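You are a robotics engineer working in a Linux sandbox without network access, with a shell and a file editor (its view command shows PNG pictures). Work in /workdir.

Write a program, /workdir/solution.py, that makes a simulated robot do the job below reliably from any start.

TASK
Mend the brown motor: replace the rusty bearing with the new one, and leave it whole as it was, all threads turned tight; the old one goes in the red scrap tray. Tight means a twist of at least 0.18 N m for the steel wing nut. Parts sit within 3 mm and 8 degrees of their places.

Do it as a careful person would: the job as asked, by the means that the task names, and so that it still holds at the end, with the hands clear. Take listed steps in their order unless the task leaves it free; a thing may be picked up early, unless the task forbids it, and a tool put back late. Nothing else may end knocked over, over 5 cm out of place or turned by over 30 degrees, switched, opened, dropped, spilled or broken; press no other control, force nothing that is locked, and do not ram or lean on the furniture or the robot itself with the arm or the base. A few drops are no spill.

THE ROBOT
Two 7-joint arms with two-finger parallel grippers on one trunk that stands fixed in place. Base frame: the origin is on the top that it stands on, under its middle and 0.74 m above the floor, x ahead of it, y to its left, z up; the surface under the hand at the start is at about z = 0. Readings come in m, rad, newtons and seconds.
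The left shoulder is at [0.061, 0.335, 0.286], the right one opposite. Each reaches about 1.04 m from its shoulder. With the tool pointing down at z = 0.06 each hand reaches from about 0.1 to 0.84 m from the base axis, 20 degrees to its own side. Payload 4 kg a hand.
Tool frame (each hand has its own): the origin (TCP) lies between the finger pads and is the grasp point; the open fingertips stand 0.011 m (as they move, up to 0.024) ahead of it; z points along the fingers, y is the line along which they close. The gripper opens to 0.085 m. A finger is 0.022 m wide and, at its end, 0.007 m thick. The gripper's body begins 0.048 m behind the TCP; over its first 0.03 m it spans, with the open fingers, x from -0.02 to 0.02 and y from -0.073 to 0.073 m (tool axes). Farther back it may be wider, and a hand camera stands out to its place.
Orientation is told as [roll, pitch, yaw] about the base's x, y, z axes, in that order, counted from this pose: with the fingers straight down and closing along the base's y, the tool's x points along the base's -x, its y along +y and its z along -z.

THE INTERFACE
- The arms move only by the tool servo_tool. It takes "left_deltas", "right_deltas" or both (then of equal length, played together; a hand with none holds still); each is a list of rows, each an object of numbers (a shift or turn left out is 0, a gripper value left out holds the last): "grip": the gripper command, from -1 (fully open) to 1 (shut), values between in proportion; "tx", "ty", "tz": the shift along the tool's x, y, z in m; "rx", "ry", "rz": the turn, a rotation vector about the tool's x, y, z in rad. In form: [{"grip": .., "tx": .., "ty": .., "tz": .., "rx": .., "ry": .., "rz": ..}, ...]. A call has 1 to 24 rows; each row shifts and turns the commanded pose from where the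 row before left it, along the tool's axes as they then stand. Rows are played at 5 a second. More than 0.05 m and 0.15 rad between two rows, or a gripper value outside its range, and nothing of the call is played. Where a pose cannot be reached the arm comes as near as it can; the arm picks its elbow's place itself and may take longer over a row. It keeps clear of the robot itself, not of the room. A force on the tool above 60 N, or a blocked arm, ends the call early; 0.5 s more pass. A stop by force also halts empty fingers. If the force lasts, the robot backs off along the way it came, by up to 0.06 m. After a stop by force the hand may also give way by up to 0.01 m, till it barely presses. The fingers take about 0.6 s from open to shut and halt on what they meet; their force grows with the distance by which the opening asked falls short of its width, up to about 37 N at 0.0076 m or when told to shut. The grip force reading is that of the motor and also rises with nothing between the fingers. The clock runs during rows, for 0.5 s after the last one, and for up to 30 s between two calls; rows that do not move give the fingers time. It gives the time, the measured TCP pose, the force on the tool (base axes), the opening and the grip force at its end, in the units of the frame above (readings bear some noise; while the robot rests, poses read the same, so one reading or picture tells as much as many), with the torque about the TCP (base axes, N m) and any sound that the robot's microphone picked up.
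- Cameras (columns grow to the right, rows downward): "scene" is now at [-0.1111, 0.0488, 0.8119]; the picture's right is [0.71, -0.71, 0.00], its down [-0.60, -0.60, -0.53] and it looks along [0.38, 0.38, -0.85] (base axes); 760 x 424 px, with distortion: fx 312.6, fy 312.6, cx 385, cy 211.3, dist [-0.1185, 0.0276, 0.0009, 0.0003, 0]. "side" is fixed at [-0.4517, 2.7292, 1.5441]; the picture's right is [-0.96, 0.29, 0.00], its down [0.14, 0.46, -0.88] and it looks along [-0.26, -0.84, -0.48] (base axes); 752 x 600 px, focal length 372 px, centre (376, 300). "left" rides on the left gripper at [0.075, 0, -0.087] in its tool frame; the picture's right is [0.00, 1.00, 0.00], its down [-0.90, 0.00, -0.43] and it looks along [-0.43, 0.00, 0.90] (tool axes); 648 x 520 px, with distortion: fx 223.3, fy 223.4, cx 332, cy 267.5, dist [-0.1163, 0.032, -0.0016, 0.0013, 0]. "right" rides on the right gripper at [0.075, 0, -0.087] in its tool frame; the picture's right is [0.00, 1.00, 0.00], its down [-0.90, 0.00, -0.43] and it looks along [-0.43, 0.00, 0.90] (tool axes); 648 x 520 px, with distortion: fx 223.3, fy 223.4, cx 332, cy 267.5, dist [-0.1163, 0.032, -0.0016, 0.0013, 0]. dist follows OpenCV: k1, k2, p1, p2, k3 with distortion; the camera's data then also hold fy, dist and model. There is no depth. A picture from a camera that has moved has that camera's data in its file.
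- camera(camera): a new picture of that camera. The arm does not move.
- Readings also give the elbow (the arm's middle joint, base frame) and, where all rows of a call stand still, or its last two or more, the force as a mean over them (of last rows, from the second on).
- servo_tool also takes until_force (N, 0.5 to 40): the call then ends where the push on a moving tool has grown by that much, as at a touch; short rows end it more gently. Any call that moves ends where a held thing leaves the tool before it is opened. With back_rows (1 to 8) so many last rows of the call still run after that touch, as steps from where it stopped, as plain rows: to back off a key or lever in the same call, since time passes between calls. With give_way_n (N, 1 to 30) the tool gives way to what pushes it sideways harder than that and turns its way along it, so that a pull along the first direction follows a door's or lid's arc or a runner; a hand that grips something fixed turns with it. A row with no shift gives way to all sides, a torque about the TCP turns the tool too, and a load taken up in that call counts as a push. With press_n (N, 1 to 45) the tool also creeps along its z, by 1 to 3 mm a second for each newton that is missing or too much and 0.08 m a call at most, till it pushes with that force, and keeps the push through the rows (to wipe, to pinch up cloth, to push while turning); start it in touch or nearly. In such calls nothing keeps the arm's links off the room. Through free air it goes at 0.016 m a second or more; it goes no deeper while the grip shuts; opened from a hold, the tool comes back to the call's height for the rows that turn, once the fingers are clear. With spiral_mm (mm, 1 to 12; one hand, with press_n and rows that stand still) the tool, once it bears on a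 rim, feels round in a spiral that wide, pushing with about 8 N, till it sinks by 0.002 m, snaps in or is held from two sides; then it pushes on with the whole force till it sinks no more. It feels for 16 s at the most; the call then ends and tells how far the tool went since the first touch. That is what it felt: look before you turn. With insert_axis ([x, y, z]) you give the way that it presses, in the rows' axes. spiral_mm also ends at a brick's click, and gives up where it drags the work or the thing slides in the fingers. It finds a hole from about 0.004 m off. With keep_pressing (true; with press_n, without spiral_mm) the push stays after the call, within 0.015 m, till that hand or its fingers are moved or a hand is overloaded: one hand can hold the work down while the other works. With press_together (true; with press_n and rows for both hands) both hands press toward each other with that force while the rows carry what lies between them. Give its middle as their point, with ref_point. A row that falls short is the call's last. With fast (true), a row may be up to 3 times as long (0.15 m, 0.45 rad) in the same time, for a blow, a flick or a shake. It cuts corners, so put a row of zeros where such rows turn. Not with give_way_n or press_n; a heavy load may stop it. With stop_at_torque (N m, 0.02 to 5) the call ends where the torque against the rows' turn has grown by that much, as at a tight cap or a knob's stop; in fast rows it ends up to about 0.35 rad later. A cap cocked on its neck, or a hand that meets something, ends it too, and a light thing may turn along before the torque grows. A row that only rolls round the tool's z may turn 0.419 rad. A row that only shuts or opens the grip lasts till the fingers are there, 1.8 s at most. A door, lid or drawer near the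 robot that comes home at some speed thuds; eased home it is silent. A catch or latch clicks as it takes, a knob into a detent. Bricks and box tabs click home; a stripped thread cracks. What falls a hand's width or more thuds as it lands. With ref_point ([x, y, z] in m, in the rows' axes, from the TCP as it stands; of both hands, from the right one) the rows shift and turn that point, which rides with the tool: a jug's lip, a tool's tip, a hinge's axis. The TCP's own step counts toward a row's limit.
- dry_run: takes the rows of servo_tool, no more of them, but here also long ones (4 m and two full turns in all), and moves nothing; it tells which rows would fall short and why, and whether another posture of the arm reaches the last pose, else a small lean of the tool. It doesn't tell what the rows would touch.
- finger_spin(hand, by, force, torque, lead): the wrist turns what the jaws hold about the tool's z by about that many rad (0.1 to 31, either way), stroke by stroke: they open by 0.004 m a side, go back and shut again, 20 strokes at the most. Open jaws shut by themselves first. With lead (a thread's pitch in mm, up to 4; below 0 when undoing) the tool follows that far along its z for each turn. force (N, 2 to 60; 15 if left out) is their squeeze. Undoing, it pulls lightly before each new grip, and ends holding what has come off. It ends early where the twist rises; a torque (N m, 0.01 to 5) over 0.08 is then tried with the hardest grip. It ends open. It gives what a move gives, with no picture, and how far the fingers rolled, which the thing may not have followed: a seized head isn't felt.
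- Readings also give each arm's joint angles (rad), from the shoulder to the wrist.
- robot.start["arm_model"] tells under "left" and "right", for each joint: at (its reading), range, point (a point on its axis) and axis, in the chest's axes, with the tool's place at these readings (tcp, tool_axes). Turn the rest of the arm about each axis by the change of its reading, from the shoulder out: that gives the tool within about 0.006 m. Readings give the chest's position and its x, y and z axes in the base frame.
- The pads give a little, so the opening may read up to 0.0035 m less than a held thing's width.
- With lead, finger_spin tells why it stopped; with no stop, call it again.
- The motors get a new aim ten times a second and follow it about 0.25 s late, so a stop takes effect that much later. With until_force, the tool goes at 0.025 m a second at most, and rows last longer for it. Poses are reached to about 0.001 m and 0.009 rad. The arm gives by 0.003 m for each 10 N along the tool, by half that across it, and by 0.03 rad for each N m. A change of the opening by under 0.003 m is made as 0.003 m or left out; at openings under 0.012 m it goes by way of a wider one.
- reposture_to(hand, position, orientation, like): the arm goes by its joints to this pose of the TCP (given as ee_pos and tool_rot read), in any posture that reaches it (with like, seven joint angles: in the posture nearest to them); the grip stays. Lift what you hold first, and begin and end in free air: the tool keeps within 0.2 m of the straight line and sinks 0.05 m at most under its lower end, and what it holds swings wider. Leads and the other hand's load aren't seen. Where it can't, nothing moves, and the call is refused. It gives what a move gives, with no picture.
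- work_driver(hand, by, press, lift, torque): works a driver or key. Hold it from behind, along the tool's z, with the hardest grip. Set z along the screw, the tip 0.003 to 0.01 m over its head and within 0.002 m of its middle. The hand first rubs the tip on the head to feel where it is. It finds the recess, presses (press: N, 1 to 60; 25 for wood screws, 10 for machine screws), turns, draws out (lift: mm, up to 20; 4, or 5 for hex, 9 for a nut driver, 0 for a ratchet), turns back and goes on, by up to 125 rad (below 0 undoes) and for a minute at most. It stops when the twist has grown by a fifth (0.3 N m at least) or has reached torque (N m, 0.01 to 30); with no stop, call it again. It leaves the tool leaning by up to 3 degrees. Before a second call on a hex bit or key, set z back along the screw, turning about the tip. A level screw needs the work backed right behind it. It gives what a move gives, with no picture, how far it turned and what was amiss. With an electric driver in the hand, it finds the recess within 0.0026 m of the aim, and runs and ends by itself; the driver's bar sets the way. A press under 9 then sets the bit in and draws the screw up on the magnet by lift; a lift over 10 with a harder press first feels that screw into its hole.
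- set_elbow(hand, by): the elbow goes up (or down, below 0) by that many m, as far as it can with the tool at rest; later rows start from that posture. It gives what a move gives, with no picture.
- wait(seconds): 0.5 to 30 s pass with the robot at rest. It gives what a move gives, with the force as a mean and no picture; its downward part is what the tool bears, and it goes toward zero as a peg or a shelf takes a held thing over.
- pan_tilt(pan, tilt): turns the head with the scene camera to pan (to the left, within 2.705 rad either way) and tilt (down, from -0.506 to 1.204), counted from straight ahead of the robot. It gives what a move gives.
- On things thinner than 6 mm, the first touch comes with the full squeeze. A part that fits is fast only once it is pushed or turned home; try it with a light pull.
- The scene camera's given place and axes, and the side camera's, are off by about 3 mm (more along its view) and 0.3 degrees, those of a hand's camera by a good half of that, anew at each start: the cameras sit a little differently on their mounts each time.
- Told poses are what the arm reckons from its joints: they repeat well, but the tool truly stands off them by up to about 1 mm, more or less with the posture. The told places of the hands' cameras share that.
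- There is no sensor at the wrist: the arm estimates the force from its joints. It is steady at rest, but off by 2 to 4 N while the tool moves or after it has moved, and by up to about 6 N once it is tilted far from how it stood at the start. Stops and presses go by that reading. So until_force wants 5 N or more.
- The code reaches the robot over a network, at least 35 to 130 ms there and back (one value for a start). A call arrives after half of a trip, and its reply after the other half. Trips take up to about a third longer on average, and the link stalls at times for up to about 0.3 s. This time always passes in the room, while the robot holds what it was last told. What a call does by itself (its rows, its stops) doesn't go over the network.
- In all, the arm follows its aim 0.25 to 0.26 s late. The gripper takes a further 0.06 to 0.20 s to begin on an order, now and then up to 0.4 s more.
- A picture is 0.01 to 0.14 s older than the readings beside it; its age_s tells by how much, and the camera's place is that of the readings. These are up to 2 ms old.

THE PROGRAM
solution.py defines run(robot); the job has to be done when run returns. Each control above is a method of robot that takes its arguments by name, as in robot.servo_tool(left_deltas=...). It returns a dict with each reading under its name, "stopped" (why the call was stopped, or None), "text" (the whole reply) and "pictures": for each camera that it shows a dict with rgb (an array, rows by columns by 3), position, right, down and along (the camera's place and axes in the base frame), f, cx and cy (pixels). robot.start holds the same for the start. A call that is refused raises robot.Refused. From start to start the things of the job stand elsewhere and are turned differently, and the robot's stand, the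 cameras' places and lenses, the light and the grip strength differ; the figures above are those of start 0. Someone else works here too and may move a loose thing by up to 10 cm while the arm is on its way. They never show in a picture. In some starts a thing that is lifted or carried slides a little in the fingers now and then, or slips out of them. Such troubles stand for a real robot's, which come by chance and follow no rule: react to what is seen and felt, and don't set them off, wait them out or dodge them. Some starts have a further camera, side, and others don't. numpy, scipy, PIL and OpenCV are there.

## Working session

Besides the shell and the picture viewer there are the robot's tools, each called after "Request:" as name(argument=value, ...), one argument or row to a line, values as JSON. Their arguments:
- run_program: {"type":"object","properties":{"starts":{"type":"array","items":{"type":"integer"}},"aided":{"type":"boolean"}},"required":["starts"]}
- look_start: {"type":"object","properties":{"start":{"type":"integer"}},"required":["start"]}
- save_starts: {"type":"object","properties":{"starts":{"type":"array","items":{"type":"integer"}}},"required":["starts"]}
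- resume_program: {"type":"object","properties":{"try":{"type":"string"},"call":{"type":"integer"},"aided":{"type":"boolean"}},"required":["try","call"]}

Start 0 reads:
time: 0.0
left_ee_pos: [0.4001, 0.4828, 0.357]
left_tool_rot: [0.0, 0.0, 0.0]
left_ft_force: [0.0, 0.0, 0.1]
left_moment: [0.0, 0.0, 0.0]
left_opening: 0.0853
left_finger_force: 0.0
left_joint angles: [0.281, 0.171, 0.859, 1.562, -0.129, 1.468, -2.559]
left_elbow: [0.1351, 0.3159, 0.6999]
right_ee_pos: [0.3714, 0.058, 0.3495]
right_tool_rot: [0.0, 0.0, 0.0]
right_ft_force: [0.2, 0.1, -0.1]
right_moment: [0.0, 0.03, 0.01]
right_opening: 0.0853
right_finger_force: 0.2
right_joint angles: [0.864, 0.452, -0.051, 1.138, 0.023, 1.552, 2.234]
right_elbow: [0.1831, -0.194, 0.6651]
chest position: [-0.0, 0.0, 0.286]
chest axes: [[1.0, -0.0002, 0.0], [0.0002, 1.0, 0.0], [0.0, 0.0, 1.0]]
head pan, tilt: [0.784, 1.009]
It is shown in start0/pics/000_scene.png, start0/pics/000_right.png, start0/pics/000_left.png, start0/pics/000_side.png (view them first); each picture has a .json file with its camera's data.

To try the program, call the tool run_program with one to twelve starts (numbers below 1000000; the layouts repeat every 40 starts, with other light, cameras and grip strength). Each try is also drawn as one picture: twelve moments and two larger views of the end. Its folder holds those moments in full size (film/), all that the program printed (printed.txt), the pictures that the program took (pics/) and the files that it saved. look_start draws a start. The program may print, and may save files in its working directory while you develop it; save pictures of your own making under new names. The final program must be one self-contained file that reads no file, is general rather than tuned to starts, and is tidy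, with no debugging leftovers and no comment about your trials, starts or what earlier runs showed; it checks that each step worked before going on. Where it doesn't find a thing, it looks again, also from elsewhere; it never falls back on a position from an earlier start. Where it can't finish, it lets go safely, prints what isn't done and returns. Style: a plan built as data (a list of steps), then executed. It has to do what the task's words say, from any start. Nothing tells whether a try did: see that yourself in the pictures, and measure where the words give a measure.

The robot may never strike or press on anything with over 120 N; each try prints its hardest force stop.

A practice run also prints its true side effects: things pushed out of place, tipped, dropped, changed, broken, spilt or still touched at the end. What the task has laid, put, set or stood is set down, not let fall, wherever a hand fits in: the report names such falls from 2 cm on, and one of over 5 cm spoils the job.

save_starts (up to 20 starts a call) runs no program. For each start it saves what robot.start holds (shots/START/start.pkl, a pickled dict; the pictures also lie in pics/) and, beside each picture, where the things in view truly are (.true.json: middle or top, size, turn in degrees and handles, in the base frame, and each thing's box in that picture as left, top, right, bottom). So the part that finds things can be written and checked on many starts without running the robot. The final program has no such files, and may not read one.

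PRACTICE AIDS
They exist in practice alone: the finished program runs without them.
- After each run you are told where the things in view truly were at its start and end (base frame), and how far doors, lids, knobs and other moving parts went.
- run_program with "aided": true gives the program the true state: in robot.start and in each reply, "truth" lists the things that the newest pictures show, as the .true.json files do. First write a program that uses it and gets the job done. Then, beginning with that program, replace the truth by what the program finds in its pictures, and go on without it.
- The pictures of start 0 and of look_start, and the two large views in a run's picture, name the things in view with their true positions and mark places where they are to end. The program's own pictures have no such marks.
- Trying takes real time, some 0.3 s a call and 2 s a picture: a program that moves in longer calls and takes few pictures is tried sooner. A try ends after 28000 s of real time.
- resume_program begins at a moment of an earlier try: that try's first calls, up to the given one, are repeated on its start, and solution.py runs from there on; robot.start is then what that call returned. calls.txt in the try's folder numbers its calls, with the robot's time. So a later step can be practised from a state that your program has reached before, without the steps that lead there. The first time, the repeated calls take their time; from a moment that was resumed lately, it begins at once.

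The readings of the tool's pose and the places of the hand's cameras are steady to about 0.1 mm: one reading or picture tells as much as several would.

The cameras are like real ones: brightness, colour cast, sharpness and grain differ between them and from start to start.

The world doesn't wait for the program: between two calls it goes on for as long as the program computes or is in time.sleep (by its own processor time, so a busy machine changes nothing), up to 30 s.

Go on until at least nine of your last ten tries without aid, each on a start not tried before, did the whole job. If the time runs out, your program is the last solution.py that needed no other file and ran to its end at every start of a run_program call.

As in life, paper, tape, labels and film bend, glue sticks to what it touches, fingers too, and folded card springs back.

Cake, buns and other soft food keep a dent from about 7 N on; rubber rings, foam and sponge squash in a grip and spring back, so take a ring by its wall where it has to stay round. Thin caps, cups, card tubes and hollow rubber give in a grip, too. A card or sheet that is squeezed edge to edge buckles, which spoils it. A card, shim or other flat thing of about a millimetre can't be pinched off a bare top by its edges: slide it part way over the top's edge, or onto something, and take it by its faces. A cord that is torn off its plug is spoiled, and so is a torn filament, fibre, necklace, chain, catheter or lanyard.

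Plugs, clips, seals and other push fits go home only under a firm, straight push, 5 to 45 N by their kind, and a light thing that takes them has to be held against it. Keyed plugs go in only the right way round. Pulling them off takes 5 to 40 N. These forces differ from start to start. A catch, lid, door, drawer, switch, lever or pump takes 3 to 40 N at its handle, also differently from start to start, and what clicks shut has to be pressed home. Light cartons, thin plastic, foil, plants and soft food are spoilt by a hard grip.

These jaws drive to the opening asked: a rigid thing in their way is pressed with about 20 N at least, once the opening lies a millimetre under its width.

```bash
cd /workdir; ls -laR . | head -50; cat start0/pics/*.json; nproc; free -g; python3 -V
```

```text
.:
total 16
drwxr-xr-x  4 agent agent 4096 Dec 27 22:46 .
drwxr-xr-x 22 root  root  4096 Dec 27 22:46 ..
drwxr-xr-x  2 agent agent 4096 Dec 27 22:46 pics
drwxr-xr-x  3 agent agent 4096 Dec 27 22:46 start0

./pics:
total 8
drwxr-xr-x 2 agent agent 4096 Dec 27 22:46 .
drwxr-xr-x 4 agent agent 4096 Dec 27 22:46 ..

./start0:
total 12
drwxr-xr-x 3 agent agent 4096 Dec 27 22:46 .
drwxr-xr-x 4 agent agent 4096 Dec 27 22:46 ..
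drwxr-xr-x 2 agent agent 4096 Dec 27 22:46 pics

./start0/pics:
total 1968
drwxr-xr-x 2 agent agent   4096 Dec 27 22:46 .
drwxr-xr-x 3 agent agent   4096 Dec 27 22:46 ..
-rw-r--r-- 1 agent agent    271 Jan  1  1970 000_left.json
-rw-r--r-- 1 agent agent 411842 Jan  1  1970 000_left.png
-rw-r--r-- 1 agent agent    272 Jan  1  1970 000_right.json
-rw-r--r-- 1 agent agent 494004 Jan  1  1970 000_right.png
-rw-r--r-- 1 agent agent    276 Jan  1  1970 000_scene.json
-rw-r--r-- 1 agent agent 394748 Jan  1  1970 000_scene.png
-rw-r--r-- 1 agent agent    199 Jan  1  1970 000_side.json
-rw-r--r-- 1 agent agent 681653 Jan  1  1970 000_side.png
{"position": [0.3247, 0.4827, 0.4444], "right": [-0.0004, 1.0, 0.0009], "down": [0.9029, -0.0, 0.4298], "along": [0.4298, 0.0009, -0.9029], "f": 223.3, "cx": 332.0, "cy": 267.5, "fy": 223.4, "dist": [-0.1163, 0.032, -0.0016, 0.0013, 0], "model": "radial", "age_s": 0.035}{"position": [0.2962, 0.0566, 0.4372], "right": [-0.0009, 1.0, 0.0007], "down": [0.9028, 0.0005, 0.4301], "along": [0.4301, 0.001, -0.9028], "f": 223.3, "cx": 332.0, "cy": 267.5, "fy": 223.4, "dist": [-0.1163, 0.032, -0.0016, 0.0013, 0], "model": "radial", "age_s": 0.024}{"position": [-0.1111, 0.0488, 0.8119], "right": [0.7052, -0.7091, 0.0], "down": [-0.6003, -0.597, -0.5322], "along": [0.3773, 0.3753, -0.8466], "f": 312.6, "cx": 385.0, "cy": 211.3, "fy": 312.6, "dist": [-0.1185, 0.0276, 0.0009, 0.0003, 0], "model": "radial", "age_s": 0.044}{"position": [-0.4517, 2.7292, 1.5441], "right": [-0.9559, 0.2935, 0.0], "down": [0.1402, 0.4567, -0.8785], "along": [-0.2579, -0.8398, -0.4778], "f": 371.6, "cx": 376.0, "cy": 300.0, "age_s": 0.061}2
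               total        used        free      shared  buff/cache   available
Mem:               3           0           3           0           0           3
Swap:              0           0           0
Python 3.13.15
```

View /workdir/start0/pics/000_scene.png

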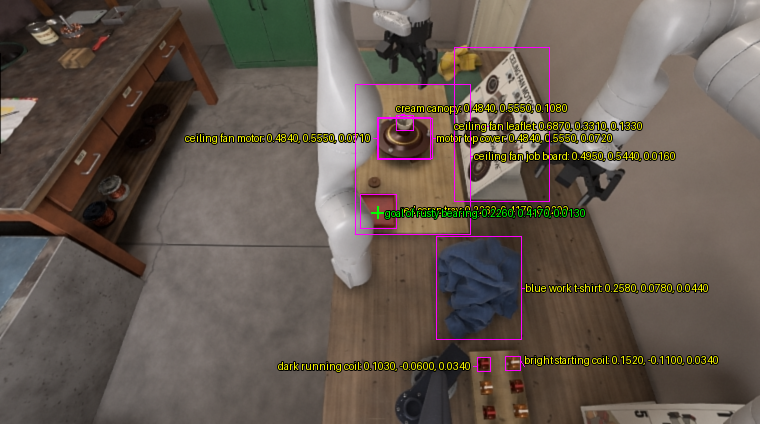

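View /workdir/start0/pics/000_right.png

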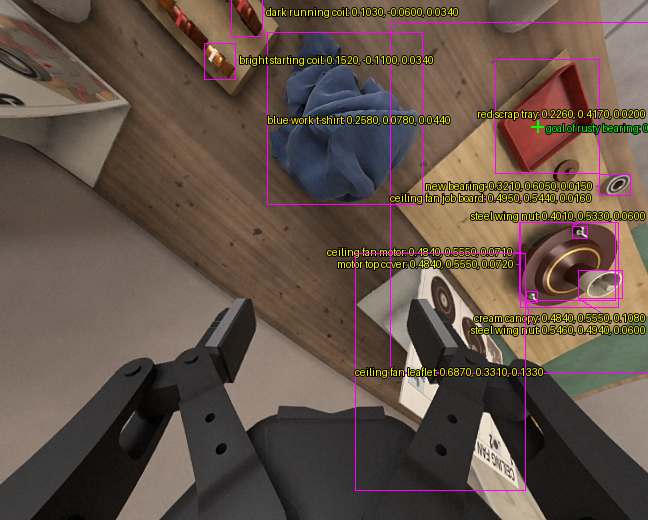

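View /workdir/start0/pics/000_left.png

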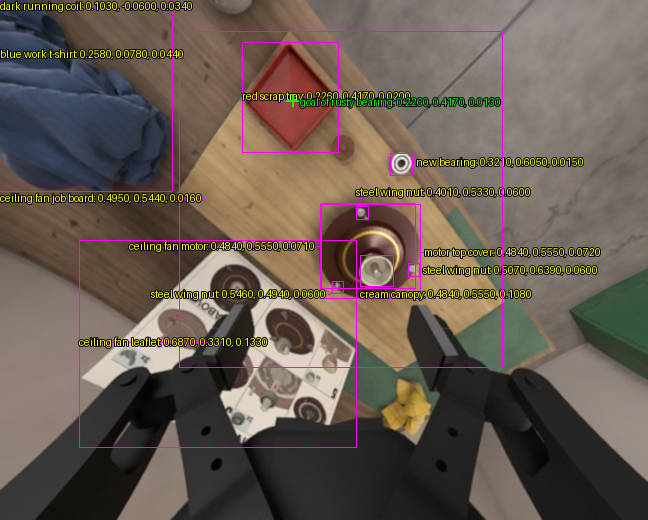

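View /workdir/start0/pics/000_side.png

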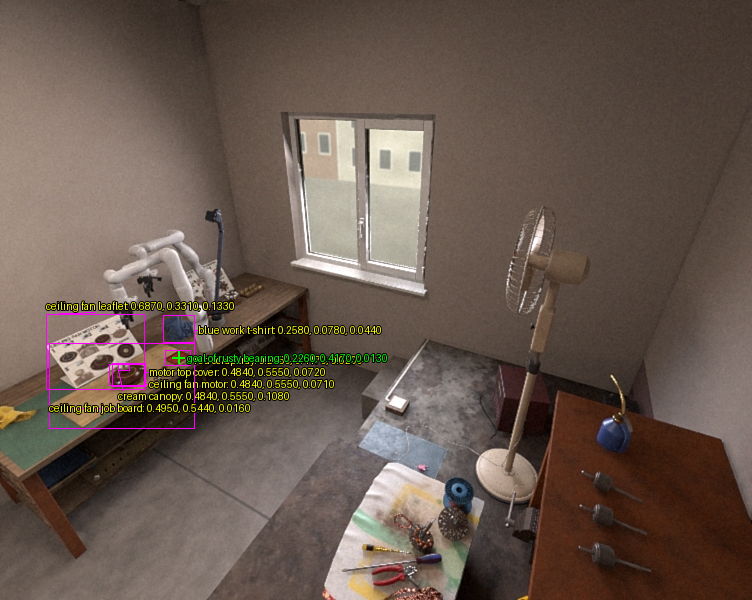

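Request:
save_starts(
  starts=[0,1,2,3,4,5,6,7,8,9,10,11,12,13,14,15,16,17,18,19],
)

```text
shots/0: start.pkl, pics/000_scene.true.json, pics/000_right.true.json, pics/000_left.true.json, pics/000_side.true.json
shots/1: start.pkl, pics/000_scene.true.json, pics/000_right.true.json, pics/000_left.true.json, pics/000_side.true.json
shots/2: start.pkl, pics/000_scene.true.json, pics/000_right.true.json, pics/000_left.true.json, pics/000_side.true.json
shots/3: start.pkl, pics/000_scene.true.json, pics/000_right.true.json, pics/000_left.true.json, pics/000_side.true.json
shots/4: start.pkl, pics/000_scene.true.json, pics/000_right.true.json, pics/000_left.true.json, pics/000_side.true.json
shots/5: start.pkl, pics/000_scene.true.json, pics/000_right.true.json, pics/000_left.true.json, pics/000_side.true.json
shots/6: start.pkl, pics/000_scene.true.json, pics/000_right.true.json, pics/000_left.true.json, pics/000_side.true.json
shots/7: start.pkl, pics/000_scene.true.json, pics/000_right.true.json, pics/000_left.true.json, pics/000_side.true.json
shots/8: start.pkl, pics/000_scene.true.json, pics/000_right.true.json, pics/000_left.true.json, pics/000_side.true.json
shots/9: start.pkl, pics/000_scene.true.json, pics/000_right.true.json, pics/000_left.true.json, pics/000_side.true.json
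shots/10: start.pkl, pics/000_scene.true.json, pics/000_right.true.json, pics/000_left.true.json, pics/000_side.true.json
shots/11: start.pkl, pics/000_scene.true.json, pics/000_right.true.json, pics/000_left.true.json, pics/000_side.true.json
shots/12: start.pkl, pics/000_scene.true.json, pics/000_right.true.json, pics/000_left.true.json, pics/000_side.true.json
shots/13: start.pkl, pics/000_scene.true.json, pics/000_right.true.json, pics/000_left.true.json, pics/000_side.true.json
shots/14: start.pkl, pics/000_scene.true.json, pics/000_right.true.json, pics/000_left.true.json, pics/000_side.true.json
shots/15: start.pkl, pics/000_scene.true.json, pics/000_right.true.json, pics/000_left.true.json, pics/000_side.true.json
shots/16: start.pkl, pics/000_scene.true.json, pics/000_right.true.json, pics/000_left.true.json, pics/000_side.true.json
shots/17: start.pkl, pics/000_scene.true.json, pics/000_right.true.json, pics/000_left.true.json, pics/000_side.true.json
shots/18: start.pkl, pics/000_scene.true.json, pics/000_right.true.json, pics/000_left.true.json, pics/000_side.true.json
shots/19: start.pkl, pics/000_scene.true.json, pics/000_right.true.json, pics/000_left.true.json, pics/000_side.true.json
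```

Request:
look_start(
  start=1,
)

```text
time: 0.0
left_ee_pos: [0.3963, 0.4356, 0.3246]
left_tool_rot: [-0.002, -0.002, 0.0]
left_ft_force: [0.0, 0.3, -0.2]
left_moment: [0.0, -0.03, -0.04]
left_opening: 0.0852
left_finger_force: 0.0
left_joint angles: [0.197, 0.11, 0.574, 1.702, -0.063, 1.347, -2.752]
left_elbow: [0.1099, 0.327, 0.7041]
right_ee_pos: [0.3755, 0.001, 0.3924]
right_tool_rot: [-0.002, 0.002, -0.002]
right_ft_force: [0.1, 0.1, 0.0]
right_moment: [-0.01, 0.01, 0.0]
right_opening: 0.0852
right_finger_force: 0.0
right_joint angles: [0.819, 0.349, 0.019, 1.155, -0.007, 1.639, 2.34]
right_elbow: [0.1618, -0.2292, 0.6811]
chest position: [0.0001, -0.0001, 0.2858]
chest axes: [[1.0, -0.0002, 0.0], [0.0002, 1.0, 0.0], [0.0, 0.0, 1.0]]
head pan, tilt: [0.714, 0.981]
pictures: runs/002_start1/pics/000_scene.png, runs/002_start1/pics/000_right.png, runs/002_start1/pics/000_left.png, runs/002_start1/pics/000_side.png
```

```bash
cd /workdir; cat shots/0/pics/000_left.true.json; echo; python3 -c "
import pickle
d=pickle.load(open('shots/0/start.pkl','rb'))
for k,v in d.items():
    if k=='pictures':
        for c,p in v.items(): print(c,{a:(b if a!='rgb' else b.shape) for a,b in p.items()})
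    else: print(k,repr(v))
"; ls shots/0/pics; pip list 2>/dev/null
```

```text
{"time_s": 0.0, "things": [{"name": "new bearing", "centre": [0.321, 0.605, 0.015], "size": [0.035, 0.033, 0.011], "yaw": 77.0, "tilt": 0, "foot_top_z": [0.009, 0.02], "box": [390, 153, 412, 175]}, {"name": "motor top cover", "centre": [0.484, 0.555, 0.072], "size": [0.192, 0.192, 0.048], "yaw": -135.0, "tilt": 0, "foot_top_z": [0.048, 0.096], "box": [320, 204, 420, 298]}, {"name": "cream canopy", "centre": [0.484, 0.555, 0.108], "size": [0.055, 0.052, 0.024], "yaw": -135.0, "tilt": 0, "foot_top_z": [0.096, 0.12], "box": [360, 255, 393, 286]}, {"name": "steel wing nut", "centre": [0.546, 0.494, 0.06], "size": [0.029, 0.013, 0.018], "yaw": -135.0, "tilt": 0, "foot_top_z": [0.051, 0.069], "box": [332, 281, 343, 293]}, {"name": "steel wing nut", "centre": [0.507, 0.639, 0.06], "size": [0.029, 0.013, 0.018], "yaw": -135.0, "tilt": 0, "foot_top_z": [0.051, 0.069], "box": [408, 263, 419, 276]}, {"name": "steel wing nut", "centre": [0.401, 0.533, 0.06], "size": [0.029, 0.013, 0.018], "yaw": -135.0, "tilt": 0, "foot_top_z": [0.051, 0.069], "box": [356, 206, 368, 219]}, {"name": "red scrap tray", "top": [0.226, 0.417, 0.013], "size": [0.1, 0.1], "yaw": -135.0}, {"name": "blue work t-shirt", "centre": [0.258, 0.078, 0.044], "corners": [[0.245, 0.192, 0.003], [0.109, 0.023, 0.007], [0.284, -0.049, 0.01], [0.356, 0.087, 0.061]], "top_z": 0.145, "own_corners": [[0.186, 0.139, 0.003], [0.278, 0.084, 0.002], [0.113, 0.047, 0.012], [0.252, 0.168, 0.001]], "lies_open": 0.12, "neck": [0.313, -0.021, 0.004], "box": [-161, -77, 172, 191]}, {"name": "ceiling fan motor", "centre": [0.484, 0.555, 0.071], "size": [0.192, 0.192, 0.118], "yaw": -135.0, "tilt": 0, "foot_top_z": [0.012, 0.13], "box": [321, 203, 415, 288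]}, {"name": "ceiling fan job board", "centre": [0.495, 0.544, 0.016], "size": [0.7, 0.34, 0.031], "yaw": -135.0, "tilt": 0, "foot_top_z": [0.0, 0.031], "box": [179, 31, 502, 367]}, {"name": "red scrap tray", "centre": [0.226, 0.417, 0.02], "size": [0.11, 0.11, 0.022], "yaw": -135.0, "tilt": 0, "foot_top_z": [0.009, 0.031], "box": [242, 42, 338, 152]}, {"name": "ceiling fan leaflet", "centre": [0.687, 0.331, 0.133], "size": [0.42, 0.193, 0.265], "yaw": -136.0, "tilt": 0, "foot_top_z": [0.0, 0.265], "box": [79, 240, 356, 447]}, {"name": "bright starting coil", "centre": [0.152, -0.11, 0.034], "size": [0.016, 0.026, 0.044], "yaw": -45.0, "tilt": 0, "foot_top_z": [0.012, 0.056]}, {"name": "dark running coil", "centre": [0.103, -0.06, 0.034], "size": [0.016, 0.026, 0.044], "yaw": -45.0, "tilt": 0, "foot_top_z": [0.012, 0.056], "box": [-198, -117, -147, -66]}]}
stopped None
text 'time: 0.0\nleft_ee_pos: [0.4001, 0.4828, 0.357]\nleft_tool_rot: [0.0, 0.0, 0.0]\nleft_ft_force: [0.0, 0.0, 0.1]\nleft_moment: [0.0, 0.0, 0.0]\nleft_opening: 0.0853\nleft_finger_force: 0.0\nleft_joint angles: [0.281, 0.171, 0.859, 1.562, -0.129, 1.468, -2.559]\nleft_elbow: [0.1351, 0.3159, 0.6999]\nright_ee_pos: [0.3714, 0.058, 0.3495]\nright_tool_rot: [0.0, 0.0, 0.0]\nright_ft_force: [0.2, 0.1, -0.1]\nright_moment: [0.0, 0.03, 0.01]\nright_opening: 0.0853\nright_finger_force: 0.2\nright_joint angles: [0.864, 0.452, -0.051, 1.138, 0.023, 1.552, 2.234]\nright_elbow: [0.1831, -0.194, 0.6651]\nchest position: [-0.0, 0.0, 0.286]\nchest axes: [[1.0, -0.0002, 0.0], [0.0002, 1.0, 0.0], [0.0, 0.0, 1.0]]\nhead pan, tilt: [0.784, 1.009]'
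time 0.0
left_ee_pos [0.4001, 0.4828, 0.357]
left_tool_rot [0.0, 0.0, 0.0]
left_ft_force [0.0, 0.0, 0.1]
left_moment [0.0, 0.0, 0.0]
left_opening 0.0853
left_finger_force 0.0
left_joint angles [0.281, 0.171, 0.859, 1.562, -0.129, 1.468, -2.559]
left_elbow [0.1351, 0.3159, 0.6999]
right_ee_pos [0.3714, 0.058, 0.3495]
right_tool_rot [0.0, 0.0, 0.0]
right_ft_force [0.2, 0.1, -0.1]
right_moment [0.0, 0.03, 0.01]
right_opening 0.0853
right_finger_force 0.2
right_joint angles [0.864, 0.452, -0.051, 1.138, 0.023, 1.552, 2.234]
right_elbow [0.1831, -0.194, 0.6651]
chest position [-0.0, 0.0, 0.286]
chest axes [[1.0, -0.0002, 0.0], [0.0002, 1.0, 0.0], [0.0, 0.0, 1.0]]
head pan, tilt [0.784, 1.009]
scene {'position': array([-0.1111,  0.0488,  0.8119]), 'right': array([ 0.7052, -0.7091,  0.    ]), 'down': array([-0.6003, -0.597 , -0.5322]), 'along': array([ 0.3773,  0.3753, -0.8466]), 'f': 312.6, 'cx': 385.0, 'cy': 211.3, 'fy': 312.6, 'dist': array([-0.1185,  0.0276,  0.0009,  0.0003,  0.    ]), 'model': 'radial', 'age_s': 0.044, 'rgb': (424, 760, 3)}
right {'position': array([0.2962, 0.0566, 0.4372]), 'right': array([-9.e-04,  1.e+00,  7.e-04]), 'down': array([9.028e-01, 5.000e-04, 4.301e-01]), 'along': array([ 0.4301,  0.001 , -0.9028]), 'f': 223.3, 'cx': 332.0, 'cy': 267.5, 'fy': 223.4, 'dist': array([-0.1163,  0.032 , -0.0016,  0.0013,  0.    ]), 'model': 'radial', 'age_s': 0.024, 'rgb': (520, 648, 3)}
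left {'position': array([0.3247, 0.4827, 0.4444]), 'right': array([-4.e-04,  1.e+00,  9.e-04]), 'down': array([ 0.9029, -0.    ,  0.4298]), 'along': array([ 4.298e-01,  9.000e-04, -9.029e-01]), 'f': 223.3, 'cx': 332.0, 'cy': 267.5, 'fy': 223.4, 'dist': array([-0.1163,  0.032 , -0.0016,  0.0013,  0.    ]), 'model': 'radial', 'age_s': 0.035, 'rgb': (520, 648, 3)}
side {'position': array([-0.4517,  2.7292,  1.5441]), 'right': array([-0.9559,  0.2935,  0.    ]), 'down': array([ 0.1402,  0.4567, -0.8785]), 'along': array([-0.2579, -0.8398, -0.4778]), 'f': 371.6, 'cx': 376.0, 'cy': 300.0, 'age_s': 0.061, 'rgb': (600, 752, 3)}
arm_model {'left': {'at': [0.28187, 0.17087, 0.85905, 1.56207, -0.1295, 1.46782, -2.55848], 'range': [[-3.05433, 3.05433], [-2.19911, 2.19911], [-3.05433, 3.05433], [0.03491, 2.53073], [-3.05433, 3.05433], [-2.04204, 2.04204], [-3.05433, 3.05433]], 'point': [[0.06, 0.33, -0.1283], [0.0615, 0.3352, 0.0], [0.0976, 0.3313, 0.2074], [0.1354, 0.3161, 0.4138], [0.3119, 0.4249, 0.3917], [0.3999, 0.4828, 0.3808], [0.4, 0.4828, 0.2133]], 'axis': [[0.0, 0.0, -1.0], [0.2781, 0.9606, 0.0], [0.1634, -0.0473, 0.9854], [-0.5351, 0.8349, 0.1288], [0.8303, 0.5479, -0.1025], [-0.5507, 0.8347, 0.0004], [0.0, 0.0005, -1.0]], 'slides': [False, False, False, False, False, False, False], 'tcp': [0.4, 0.4828, 0.0713], 'tool_axes': [[-1.0, -0.0001, 0.0], [-0.0001, 1.0, 0.0005], [0.0, 0.0005, -1.0]]}, 'right': {'at': [0.86324, 0.45187, -0.05027, 1.13743, 0.02182, 1.55247, 2.2335], 'range': [[-3.05433, 3.05433], [-2.19911, 2.19911], [-3.05433, 3.05433], [0.03491, 2.53073], [-3.05433, 3.05433], [-2.04204, 2.04204], [-3.05433, 3.05433]], 'point': [[0.06, -0.33, -0.1283], [0.0641, -0.3335, 0.0], [0.1286, -0.2678, 0.1893], [0.1833, -0.1941, 0.3787], [0.3064, -0.0258, 0.3751], [0.3713,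 0.0579, 0.3732], [0.3712, 0.0581, 0.2057]], 'axis': [[0.0, 0.0, 1.0], [-0.76, 0.6499, 0.0], [-0.2838, -0.3318, -0.8996], [-0.7884, 0.6147, 0.022], [-0.6145, -0.7887, 0.0179], [-0.7889, 0.6146, 0.0001], [-0.0002, -0.0004, 1.0]], 'slides': [False, False, False, False, False, False, False], 'tcp': [0.3712, 0.0581, 0.0637], 'tool_axes': [[-1.0, -0.0009, -0.0002], [-0.0009, 1.0, 0.0004], [0.0002, 0.0004, -1.0]]}}
000_left.json
000_left.png
000_left.true.json
000_right.json
000_right.png
000_right.true.json
000_scene.json
000_scene.png
000_scene.true.json
000_side.json
000_side.png
000_side.true.json
```

Request:
save_starts(
  starts=[20,21,22,23,24,25,26,27,28,29,30,31,32,33,34,35,36,37,38,39],
)

```text
shots/20: start.pkl, pics/000_scene.true.json, pics/000_right.true.json, pics/000_left.true.json, pics/000_side.true.json
shots/21: start.pkl, pics/000_scene.true.json, pics/000_right.true.json, pics/000_left.true.json, pics/000_side.true.json
shots/22: start.pkl, pics/000_scene.true.json, pics/000_right.true.json, pics/000_left.true.json, pics/000_side.true.json
shots/23: start.pkl, pics/000_scene.true.json, pics/000_right.true.json, pics/000_left.true.json, pics/000_side.true.json
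shots/24: start.pkl, pics/000_scene.true.json, pics/000_right.true.json, pics/000_left.true.json, pics/000_side.true.json
shots/25: start.pkl, pics/000_scene.true.json, pics/000_right.true.json, pics/000_left.true.json, pics/000_side.true.json
shots/26: start.pkl, pics/000_scene.true.json, pics/000_right.true.json, pics/000_left.true.json, pics/000_side.true.json
shots/27: start.pkl, pics/000_scene.true.json, pics/000_right.true.json, pics/000_left.true.json, pics/000_side.true.json
shots/28: start.pkl, pics/000_scene.true.json, pics/000_right.true.json, pics/000_left.true.json, pics/000_side.true.json
shots/29: start.pkl, pics/000_scene.true.json, pics/000_right.true.json, pics/000_left.true.json, pics/000_side.true.json
shots/30: start.pkl, pics/000_scene.true.json, pics/000_right.true.json, pics/000_left.true.json, pics/000_side.true.json
shots/31: start.pkl, pics/000_scene.true.json, pics/000_right.true.json, pics/000_left.true.json, pics/000_side.true.json
shots/32: start.pkl, pics/000_scene.true.json, pics/000_right.true.json, pics/000_left.true.json, pics/000_side.true.json
shots/33: start.pkl, pics/000_scene.true.json, pics/000_right.true.json, pics/000_left.true.json, pics/000_side.true.json
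shots/34: start.pkl, pics/000_scene.true.json, pics/000_right.true.json, pics/000_left.true.json, pics/000_side.true.json
shots/35: start.pkl, pics/000_scene.true.json, pics/000_right.true.json, pics/000_left.true.json, pics/000_side.true.json
shots/36: start.pkl, pics/000_scene.true.json, pics/000_right.true.json, pics/000_left.true.json, pics/000_side.true.json
shots/37: start.pkl, pics/000_scene.true.json, pics/000_right.true.json, pics/000_left.true.json, pics/000_side.true.json
shots/38: start.pkl, pics/000_scene.true.json, pics/000_right.true.json, pics/000_left.true.json, pics/000_side.true.json
shots/39: start.pkl, pics/000_scene.true.json, pics/000_right.true.json, pics/000_left.true.json, pics/000_side.true.json
```

```bash
cd /workdir; python3 -c "
import pickle,json,glob,numpy as np
for s in range(40):
    d=pickle.load(open(f'shots/{s}/start.pkl','rb'))
    T={}
    for f in glob.glob(f'shots/{s}/pics/*.true.json'):
        for t in json.load(open(f))['things']:
            if 'centre' in t: T[(t['name'],tuple(t['centre']))]=t
    print('==',s,d['left_ee_pos'],d['right_ee_pos'],d['head pan, tilt'],list(d['pictures']), d['chest position'])
    for k,t in sorted(T.items()):
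        if 'coil' in k[0] or 'shirt' in k[0]: continue
        print('   ',t['name'],t['centre'],t.get('size'),t.get('yaw'),t.get('foot_top_z'))
" > all.txt; head -130 all.txt; python3 -c "import cv2,scipy,numpy;print(cv2.__version__,scipy.__version__,numpy.__version__)"
```

```text
== 0 [0.4001, 0.4828, 0.357] [0.3714, 0.058, 0.3495] [0.784, 1.009] ['scene', 'right', 'left', 'side'] [-0.0, 0.0, 0.286]
    ceiling fan job board [0.495, 0.544, 0.016] [0.7, 0.34, 0.031] -135.0 [0.0, 0.031]
    ceiling fan leaflet [0.687, 0.331, 0.133] [0.42, 0.193, 0.265] -136.0 [0.0, 0.265]
    ceiling fan motor [0.484, 0.555, 0.071] [0.192, 0.192, 0.118] -135.0 [0.012, 0.13]
    cream canopy [0.484, 0.555, 0.108] [0.055, 0.052, 0.024] -135.0 [0.096, 0.12]
    motor top cover [0.484, 0.555, 0.072] [0.192, 0.192, 0.048] -135.0 [0.048, 0.096]
    new bearing [0.321, 0.605, 0.015] [0.035, 0.033, 0.011] 77.0 [0.009, 0.02]
    red scrap tray [0.226, 0.417, 0.02] [0.11, 0.11, 0.022] -135.0 [0.009, 0.031]
    steel wing nut [0.401, 0.533, 0.06] [0.029, 0.013, 0.018] -135.0 [0.051, 0.069]
    steel wing nut [0.507, 0.639, 0.06] [0.029, 0.013, 0.018] -135.0 [0.051, 0.069]
    steel wing nut [0.546, 0.494, 0.06] [0.029, 0.013, 0.018] -135.0 [0.051, 0.069]
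== 1 [0.3963, 0.4356, 0.3246] [0.3755, 0.001, 0.3924] [0.714, 0.981] ['scene', 'right', 'left', 'side'] [0.0001, -0.0001, 0.2858]
    ceiling fan job board [0.495, 0.544, 0.016] [0.7, 0.34, 0.031] -135.0 [0.0, 0.031]
    ceiling fan leaflet [0.73, 0.314, 0.133] [0.42, 0.193, 0.265] -146.0 [0.0, 0.265]
    ceiling fan motor [0.484, 0.555, 0.071] [0.192, 0.192, 0.118] -135.0 [0.012, 0.13]
    cream canopy [0.484, 0.555, 0.108] [0.055, 0.052, 0.024] -135.0 [0.096, 0.12]
    motor top cover [0.484, 0.555, 0.072] [0.192, 0.192, 0.048] -135.0 [0.048, 0.096]
    new bearing [0.424, 0.399, 0.015] [0.035, 0.033, 0.011] -91.0 [0.009, 0.02]
    red scrap tray [0.279, 0.416, 0.02] [0.11, 0.11, 0.022] 13.0 [0.009, 0.031]
    steel wing nut [0.401, 0.533, 0.06] [0.029, 0.013, 0.018] -135.0 [0.051, 0.069]
    steel wing nut [0.507, 0.639, 0.06] [0.029, 0.013, 0.018] -135.0 [0.051, 0.069]
    steel wing nut [0.546, 0.494, 0.06] [0.029, 0.013, 0.018] -135.0 [0.051, 0.069]
== 2 [0.3885, 0.492, 0.3697] [0.376, 0.011, 0.3529] [0.85, 0.833] ['scene', 'right', 'left', 'side'] [-0.0001, -0.0001, 0.2859]
    ceiling fan job board [0.495, 0.544, 0.016] [0.7, 0.34, 0.031] -135.0 [0.0, 0.031]
    ceiling fan motor [0.484, 0.555, 0.071] [0.192, 0.192, 0.118] -135.0 [0.012, 0.13]
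    cream canopy [0.484, 0.555, 0.108] [0.055, 0.052, 0.024] -135.0 [0.096, 0.12]
    motor top cover [0.484, 0.555, 0.072] [0.192, 0.192, 0.048] -135.0 [0.048, 0.096]
    new bearing [0.323, 0.518, 0.019] [0.035, 0.033, 0.011] 135.0 [0.008, 0.03]
    red scrap tray [0.226, 0.417, 0.02] [0.11, 0.11, 0.022] -135.0 [0.009, 0.031]
    steel wing nut [0.401, 0.533, 0.06] [0.029, 0.013, 0.018] -135.0 [0.051, 0.069]
    steel wing nut [0.507, 0.639, 0.06] [0.029, 0.013, 0.018] -135.0 [0.051, 0.069]
    steel wing nut [0.546, 0.494, 0.06] [0.029, 0.013, 0.018] -135.0 [0.051, 0.069]
== 3 [0.3568, 0.4571, 0.3684] [0.3748, 0.0369, 0.3705] [0.918, 0.791] ['scene', 'right', 'left', 'side'] [0.0001, 0.0001, 0.2857]
    ceiling fan job board [0.495, 0.544, 0.016] [0.7, 0.34, 0.031] -135.0 [0.0, 0.031]
    ceiling fan motor [0.484, 0.555, 0.071] [0.192, 0.192, 0.118] -135.0 [0.012, 0.13]
    cream canopy [0.484, 0.555, 0.108] [0.055, 0.052, 0.024] -135.0 [0.096, 0.12]
    motor top cover [0.484, 0.555, 0.072] [0.192, 0.192, 0.048] -135.0 [0.048, 0.096]
    new bearing [0.357, 0.457, 0.015] [0.035, 0.033, 0.011] -147.0 [0.009, 0.02]
    red scrap tray [0.221, 0.472, 0.02] [0.11, 0.11, 0.022] -148.0 [0.009, 0.031]
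    steel wing nut [0.401, 0.533, 0.06] [0.029, 0.013, 0.018] -135.0 [0.051, 0.069]
    steel wing nut [0.507, 0.639, 0.06] [0.029, 0.013, 0.018] -135.0 [0.051, 0.069]
    steel wing nut [0.546, 0.494, 0.06] [0.029, 0.013, 0.018] -135.0 [0.051, 0.069]
== 4 [0.4148, 0.4905, 0.3426] [0.374, 0.0382, 0.3297] [0.604, 0.904] ['scene', 'right', 'left', 'side'] [-0.0001, 0.0002, 0.2858]
    ceiling fan job board [0.495, 0.544, 0.016] [0.7, 0.34, 0.031] -135.0 [0.0, 0.031]
    ceiling fan leaflet [0.714, 0.293, 0.133] [0.42, 0.193, 0.265] -145.0 [0.0, 0.265]
    ceiling fan motor [0.484, 0.555, 0.071] [0.192, 0.192, 0.118] -135.0 [0.012, 0.13]
    cream canopy [0.484, 0.555, 0.108] [0.055, 0.052, 0.024] -135.0 [0.096, 0.12]
    motor top cover [0.484, 0.555, 0.072] [0.192, 0.192, 0.048] -135.0 [0.048, 0.096]
    new bearing [0.397, 0.454, 0.015] [0.035, 0.033, 0.011] -143.0 [0.009, 0.02]
    red scrap tray [0.226, 0.417, 0.02] [0.11, 0.11, 0.022] -135.0 [0.009, 0.031]
    steel wing nut [0.401, 0.533, 0.06] [0.029, 0.013, 0.018] -135.0 [0.051, 0.069]
    steel wing nut [0.507, 0.639, 0.06] [0.029, 0.013, 0.018] -135.0 [0.051, 0.069]
    steel wing nut [0.546, 0.494, 0.06] [0.029, 0.013, 0.018] -135.0 [0.051, 0.069]
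== 5 [0.4244, 0.4615, 0.3691] [0.3735, 0.0439, 0.3558] [0.902, 0.815] ['scene', 'right', 'left', 'side'] [0.0002, -0.0002, 0.2857]
    ceiling fan job board [0.495, 0.544, 0.016] [0.7, 0.34, 0.031] -135.0 [0.0, 0.031]
    ceiling fan leaflet [0.729, 0.337, 0.133] [0.42, 0.193, 0.265] -138.0 [0.0, 0.265]
    ceiling fan motor [0.484, 0.555, 0.071] [0.192, 0.192, 0.118] -135.0 [0.012, 0.13]
    cream canopy [0.484, 0.555, 0.108] [0.055, 0.052, 0.024] -135.0 [0.096, 0.12]
    motor top cover [0.484, 0.555, 0.072] [0.192, 0.192, 0.048] -135.0 [0.048, 0.096]
    new bearing [0.324, 0.588, 0.015] [0.035, 0.033, 0.011] 131.0 [0.009, 0.02]
    red scrap tray [0.318, 0.408, 0.02] [0.11, 0.11, 0.022] 65.0 [0.009, 0.031]
    steel wing nut [0.401, 0.533, 0.06] [0.029, 0.013, 0.018] -135.0 [0.051, 0.069]
    steel wing nut [0.507, 0.639, 0.06] [0.029, 0.013, 0.018] -135.0 [0.051, 0.069]
    steel wing nut [0.546, 0.494, 0.06] [0.029, 0.013, 0.018] -135.0 [0.051, 0.069]
== 6 [0.4085, 0.5857, 0.3579] [0.3758, 0.0255, 0.3509] [0.899, 0.716] ['scene', 'right', 'left', 'side'] [0.0, -0.0, 0.2857]
    ceiling fan job board [0.495, 0.544, 0.016] [0.7, 0.34, 0.031] -135.0 [0.0, 0.031]
    ceiling fan motor [0.484, 0.555, 0.071] [0.192, 0.192, 0.118] -135.0 [0.012, 0.13]
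    cream canopy [0.484, 0.555, 0.108] [0.055, 0.052, 0.024] -135.0 [0.096, 0.12]
    motor top cover [0.484, 0.555, 0.072] [0.192, 0.192, 0.048] -135.0 [0.048, 0.096]
    new bearing [0.248, 0.53, 0.015] [0.035, 0.033, 0.011] -78.0 [0.009, 0.02]
    red scrap tray [0.226, 0.417, 0.02] [0.11, 0.11, 0.022] -135.0 [0.009, 0.031]
    steel wing nut [0.401, 0.533, 0.06] [0.029, 0.013, 0.018] -135.0 [0.051, 0.069]
    steel wing nut [0.507, 0.639, 0.06] [0.029, 0.013, 0.018] -135.0 [0.051, 0.069]
    steel wing nut [0.546, 0.494, 0.06] [0.029, 0.013, 0.018] -135.0 [0.051, 0.069]
== 7 [0.4017, 0.4236, 0.3177] [0.3712, 0.0587, 0.3433] [0.764, 0.745] ['scene', 'right', 'left', 'side'] [0.0001, -0.0, 0.2856]
    ceiling fan job board [0.495, 0.544, 0.016] [0.7, 0.34, 0.031] -135.0 [0.0, 0.031]
    ceiling fan leaflet [0.763, 0.348, 0.133] [0.42, 0.193, 0.265] -134.0 [0.0, 0.265]
    ceiling fan motor [0.484, 0.555, 0.071] [0.192, 0.192, 0.118] -135.0 [0.012, 0.13]
    cream canopy [0.484, 0.555, 0.108] [0.055, 0.052, 0.024] -135.0 [0.096, 0.12]
    motor top cover [0.484, 0.555, 0.072] [0.192, 0.192, 0.048] -135.0 [0.048, 0.096]
    new bearing [0.344, 0.435, 0.015] [0.035, 0.033, 0.011] 0.0 [0.009, 0.02]
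    red scrap tray [0.226, 0.417, 0.02] [0.11, 0.11, 0.022] -135.0 [0.009, 0.031]
    steel wing nut [0.401, 0.533, 0.06] [0.029, 0.013, 0.018] -135.0 [0.051, 0.069]
    steel wing nut [0.507, 0.639, 0.06] [0.029, 0.013, 0.018] -135.0 [0.051, 0.069]
    steel wing nut [0.546, 0.494, 0.06] [0.029, 0.013, 0.018] -135.0 [0.051, 0.069]
== 8 [0.4679, 0.5002, 0.3492] [0.3719, 0.0547, 0.3382] [0.562, 0.932] ['scene', 'right', 'left', 'side'] [-0.0, 0.0, 0.2856]
    ceiling fan job board [0.495, 0.544, 0.016] [0.7, 0.34, 0.031] -135.0 [0.0, 0.031]
    ceiling fan leaflet [0.757, 0.346, 0.133] [0.42, 0.193, 0.265] -143.0 [0.0, 0.265]
    ceiling fan motor [0.484, 0.555, 0.071] [0.192, 0.192, 0.118] -135.0 [0.012, 0.13]
    cream canopy [0.484, 0.555, 0.108] [0.055, 0.052, 0.024] -135.0 [0.096, 0.12]
    motor top cover [0.484, 0.555, 0.072] [0.192, 0.192, 0.048] -135.0 [0.048, 0.096]
    new bearing [0.545, 0.412, 0.015] [0.035, 0.033, 0.011] -161.0 [0.009, 0.02]
    red scrap tray [0.247, 0.445, 0.02] [0.11, 0.11, 0.022] -126.0 [0.009, 0.031]
    steel wing nut [0.401, 0.533, 0.06] [0.029, 0.013, 0.018] -135.0 [0.051, 0.069]
    steel wing nut [0.507, 0.639, 0.06] [0.029, 0.013, 0.018] -135.0 [0.051, 0.069]
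    steel wing nut [0.546, 0.494, 0.06] [0.029, 0.013, 0.018] -135.0 [0.051, 0.069]
== 9 [0.3679, 0.555, 0.4038] [0.3762, 0.0018, 0.291] [1.18, 0.915] ['scene', 'right', 'left', 'side'] [-0.0001, -0.0001, 0.2859]
    ceiling fan job board [0.495, 0.544, 0.016] [0.7, 0.34, 0.031] -135.0 [0.0, 0.031]
    ceiling fan motor [0.484, 0.555, 0.071] [0.192, 0.192, 0.118] -135.0 [0.012, 0.13]
    cream canopy [0.484, 0.555, 0.108] [0.055, 0.052, 0.024] -135.0 [0.096, 0.12]
    motor top cover [0.484, 0.555, 0.072] [0.192, 0.192, 0.048] -135.0 [0.048, 0.096]
    new bearing [0.265, 0.544, 0.015] [0.035, 0.033, 0.011] 115.0 [0.009, 0.02]
    red scrap tray [0.226, 0.417, 0.02] [0.11, 0.11, 0.022] -135.0 [0.009, 0.031]
    steel wing nut [0.401, 0.533, 0.06] [0.029, 0.013, 0.018] -135.0 [0.051, 0.069]
    steel wing nut [0.507, 0.639, 0.06] [0.029, 0.013, 0.018] -135.0 [0.051, 0.069]
    steel wing nut [0.546, 0.494, 0.06] [0.029, 0.013, 0.018] -135.0 [0.051, 0.069]
== 10 [0.3999, 0.5043, 0.3419] [0.3733, 0.0475, 0.2911] [0.853, 0.972] ['scene', 'right', 'left', 'side'] [0.0, -0.0001, 0.2858]
    ceiling fan job board [0.495, 0.544, 0.016] [0.7, 0.34, 0.031] -135.0 [0.0, 0.031]
    ceiling fan leaflet [0.685, 0.3, 0.133] [0.42, 0.193, 0.265] -131.0 [0.0, 0.265]
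    ceiling fan motor [0.484, 0.555, 0.071] [0.192, 0.192, 0.118] -135.0 [0.012, 0.13]
    cream canopy [0.484, 0.555, 0.108] [0.055, 0.052, 0.024] -135.0 [0.096, 0.12]
    motor top cover [0.484, 0.555, 0.072] [0.192, 0.192, 0.048] -135.0 [0.048, 0.096]
    new bearing [0.265, 0.575, 0.01] [0.035, 0.033, 0.011] -75.0 [-0.002, 0.023]
    red scrap tray [0.226, 0.417, 0.02] [0.11, 0.11, 0.022] -135.0 [0.009, 0.031]
    steel wing nut [0.401, 0.533, 0.06] [0.029, 0.013, 0.018] -135.0 [0.051, 0.069]
    steel wing nut [0.507, 0.639, 0.06] [0.029, 0.013, 0.018] -135.0 [0.051, 0.069]
    steel wing nut [0.546, 0.494, 0.06] [0.029, 0.013, 0.018] -135.0 [0.051, 0.069]
== 11 [0.421, 0.4608, 0.3615] [0.3695, 0.0689, 0.3346] [0.641, 0.874] ['scene', 'right', 'left', 'side'] [-0.0, 0.0, 0.286]
    ceiling fan job board [0.53, 0.58, 0.016] [0.7, 0.34, 0.031] -135.0 [0.0, 0.031]
    ceiling fan motor [0.52, 0.59, 0.071] [0.192, 0.192, 0.118] -135.0 [0.012, 0.13]
    cream canopy [0.52, 0.59, 0.108] [0.055, 0.052, 0.024] -135.0 [0.096, 0.12]
    motor top cover [0.52, 0.59, 0.072] [0.192, 0.192, 0.048] -135.0 [0.048, 0.096]
    new bearing [0.366, 0.522, 0.015] [0.035, 0.033, 0.011] -122.0 [0.009, 0.02]
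    red scrap tray [0.262, 0.452, 0.02] [0.11, 0.11, 0.022] -135.0 [0.009, 0.031]
    steel wing nut [0.436, 0.568, 0.06] [0.029, 0.013, 0.018] -135.0 [0.051, 0.069]
    steel wing nut [0.542, 0.674, 0.06] [0.029, 0.013, 0.018] -135.0 [0.051, 0.069]
    steel wing nut [0.581, 0.529, 0.06] [0.029, 0.013, 0.018] -135.0 [0.051, 0.069]
== 12 [0.3747, 0.5542, 0.4042] [0.3717, 0.0582, 0.291] [0.812, 0.846] ['scene', 'right', 'left', 'side'] [0.0, 0.0, 0.2857]
    ceiling fan job board [0.495, 0.544, 0.016] [0.7, 0.34, 0.031] -135.0 [0.0, 0.031]
    ceiling fan motor [0.484, 0.555, 0.071] [0.192, 0.192, 0.118] -135.0 [0.012, 0.13]
4.12.0 1.16.1 2.3.5
```

```bash
cd /workdir; mkdir -p v; python3 -c "
import pickle,cv2,numpy as np
ims=[]
for s in range(12):
    d=pickle.load(open(f'shots/{s}/start.pkl','rb'))
    im=d['pictures']['scene']['rgb'][:,:,::-1].copy()
    cv2.putText(im,str(s),(5,25),0,0.9,(0,255,0),2)
    ims.append(cv2.resize(im,(650,363),interpolation=cv2.INTER_AREA))
cv2.imwrite('v/a.png',np.vstack([np.hstack(ims[i*3:i*3+3]) for i in range(4)]))
"
```

```text
(no output)
```

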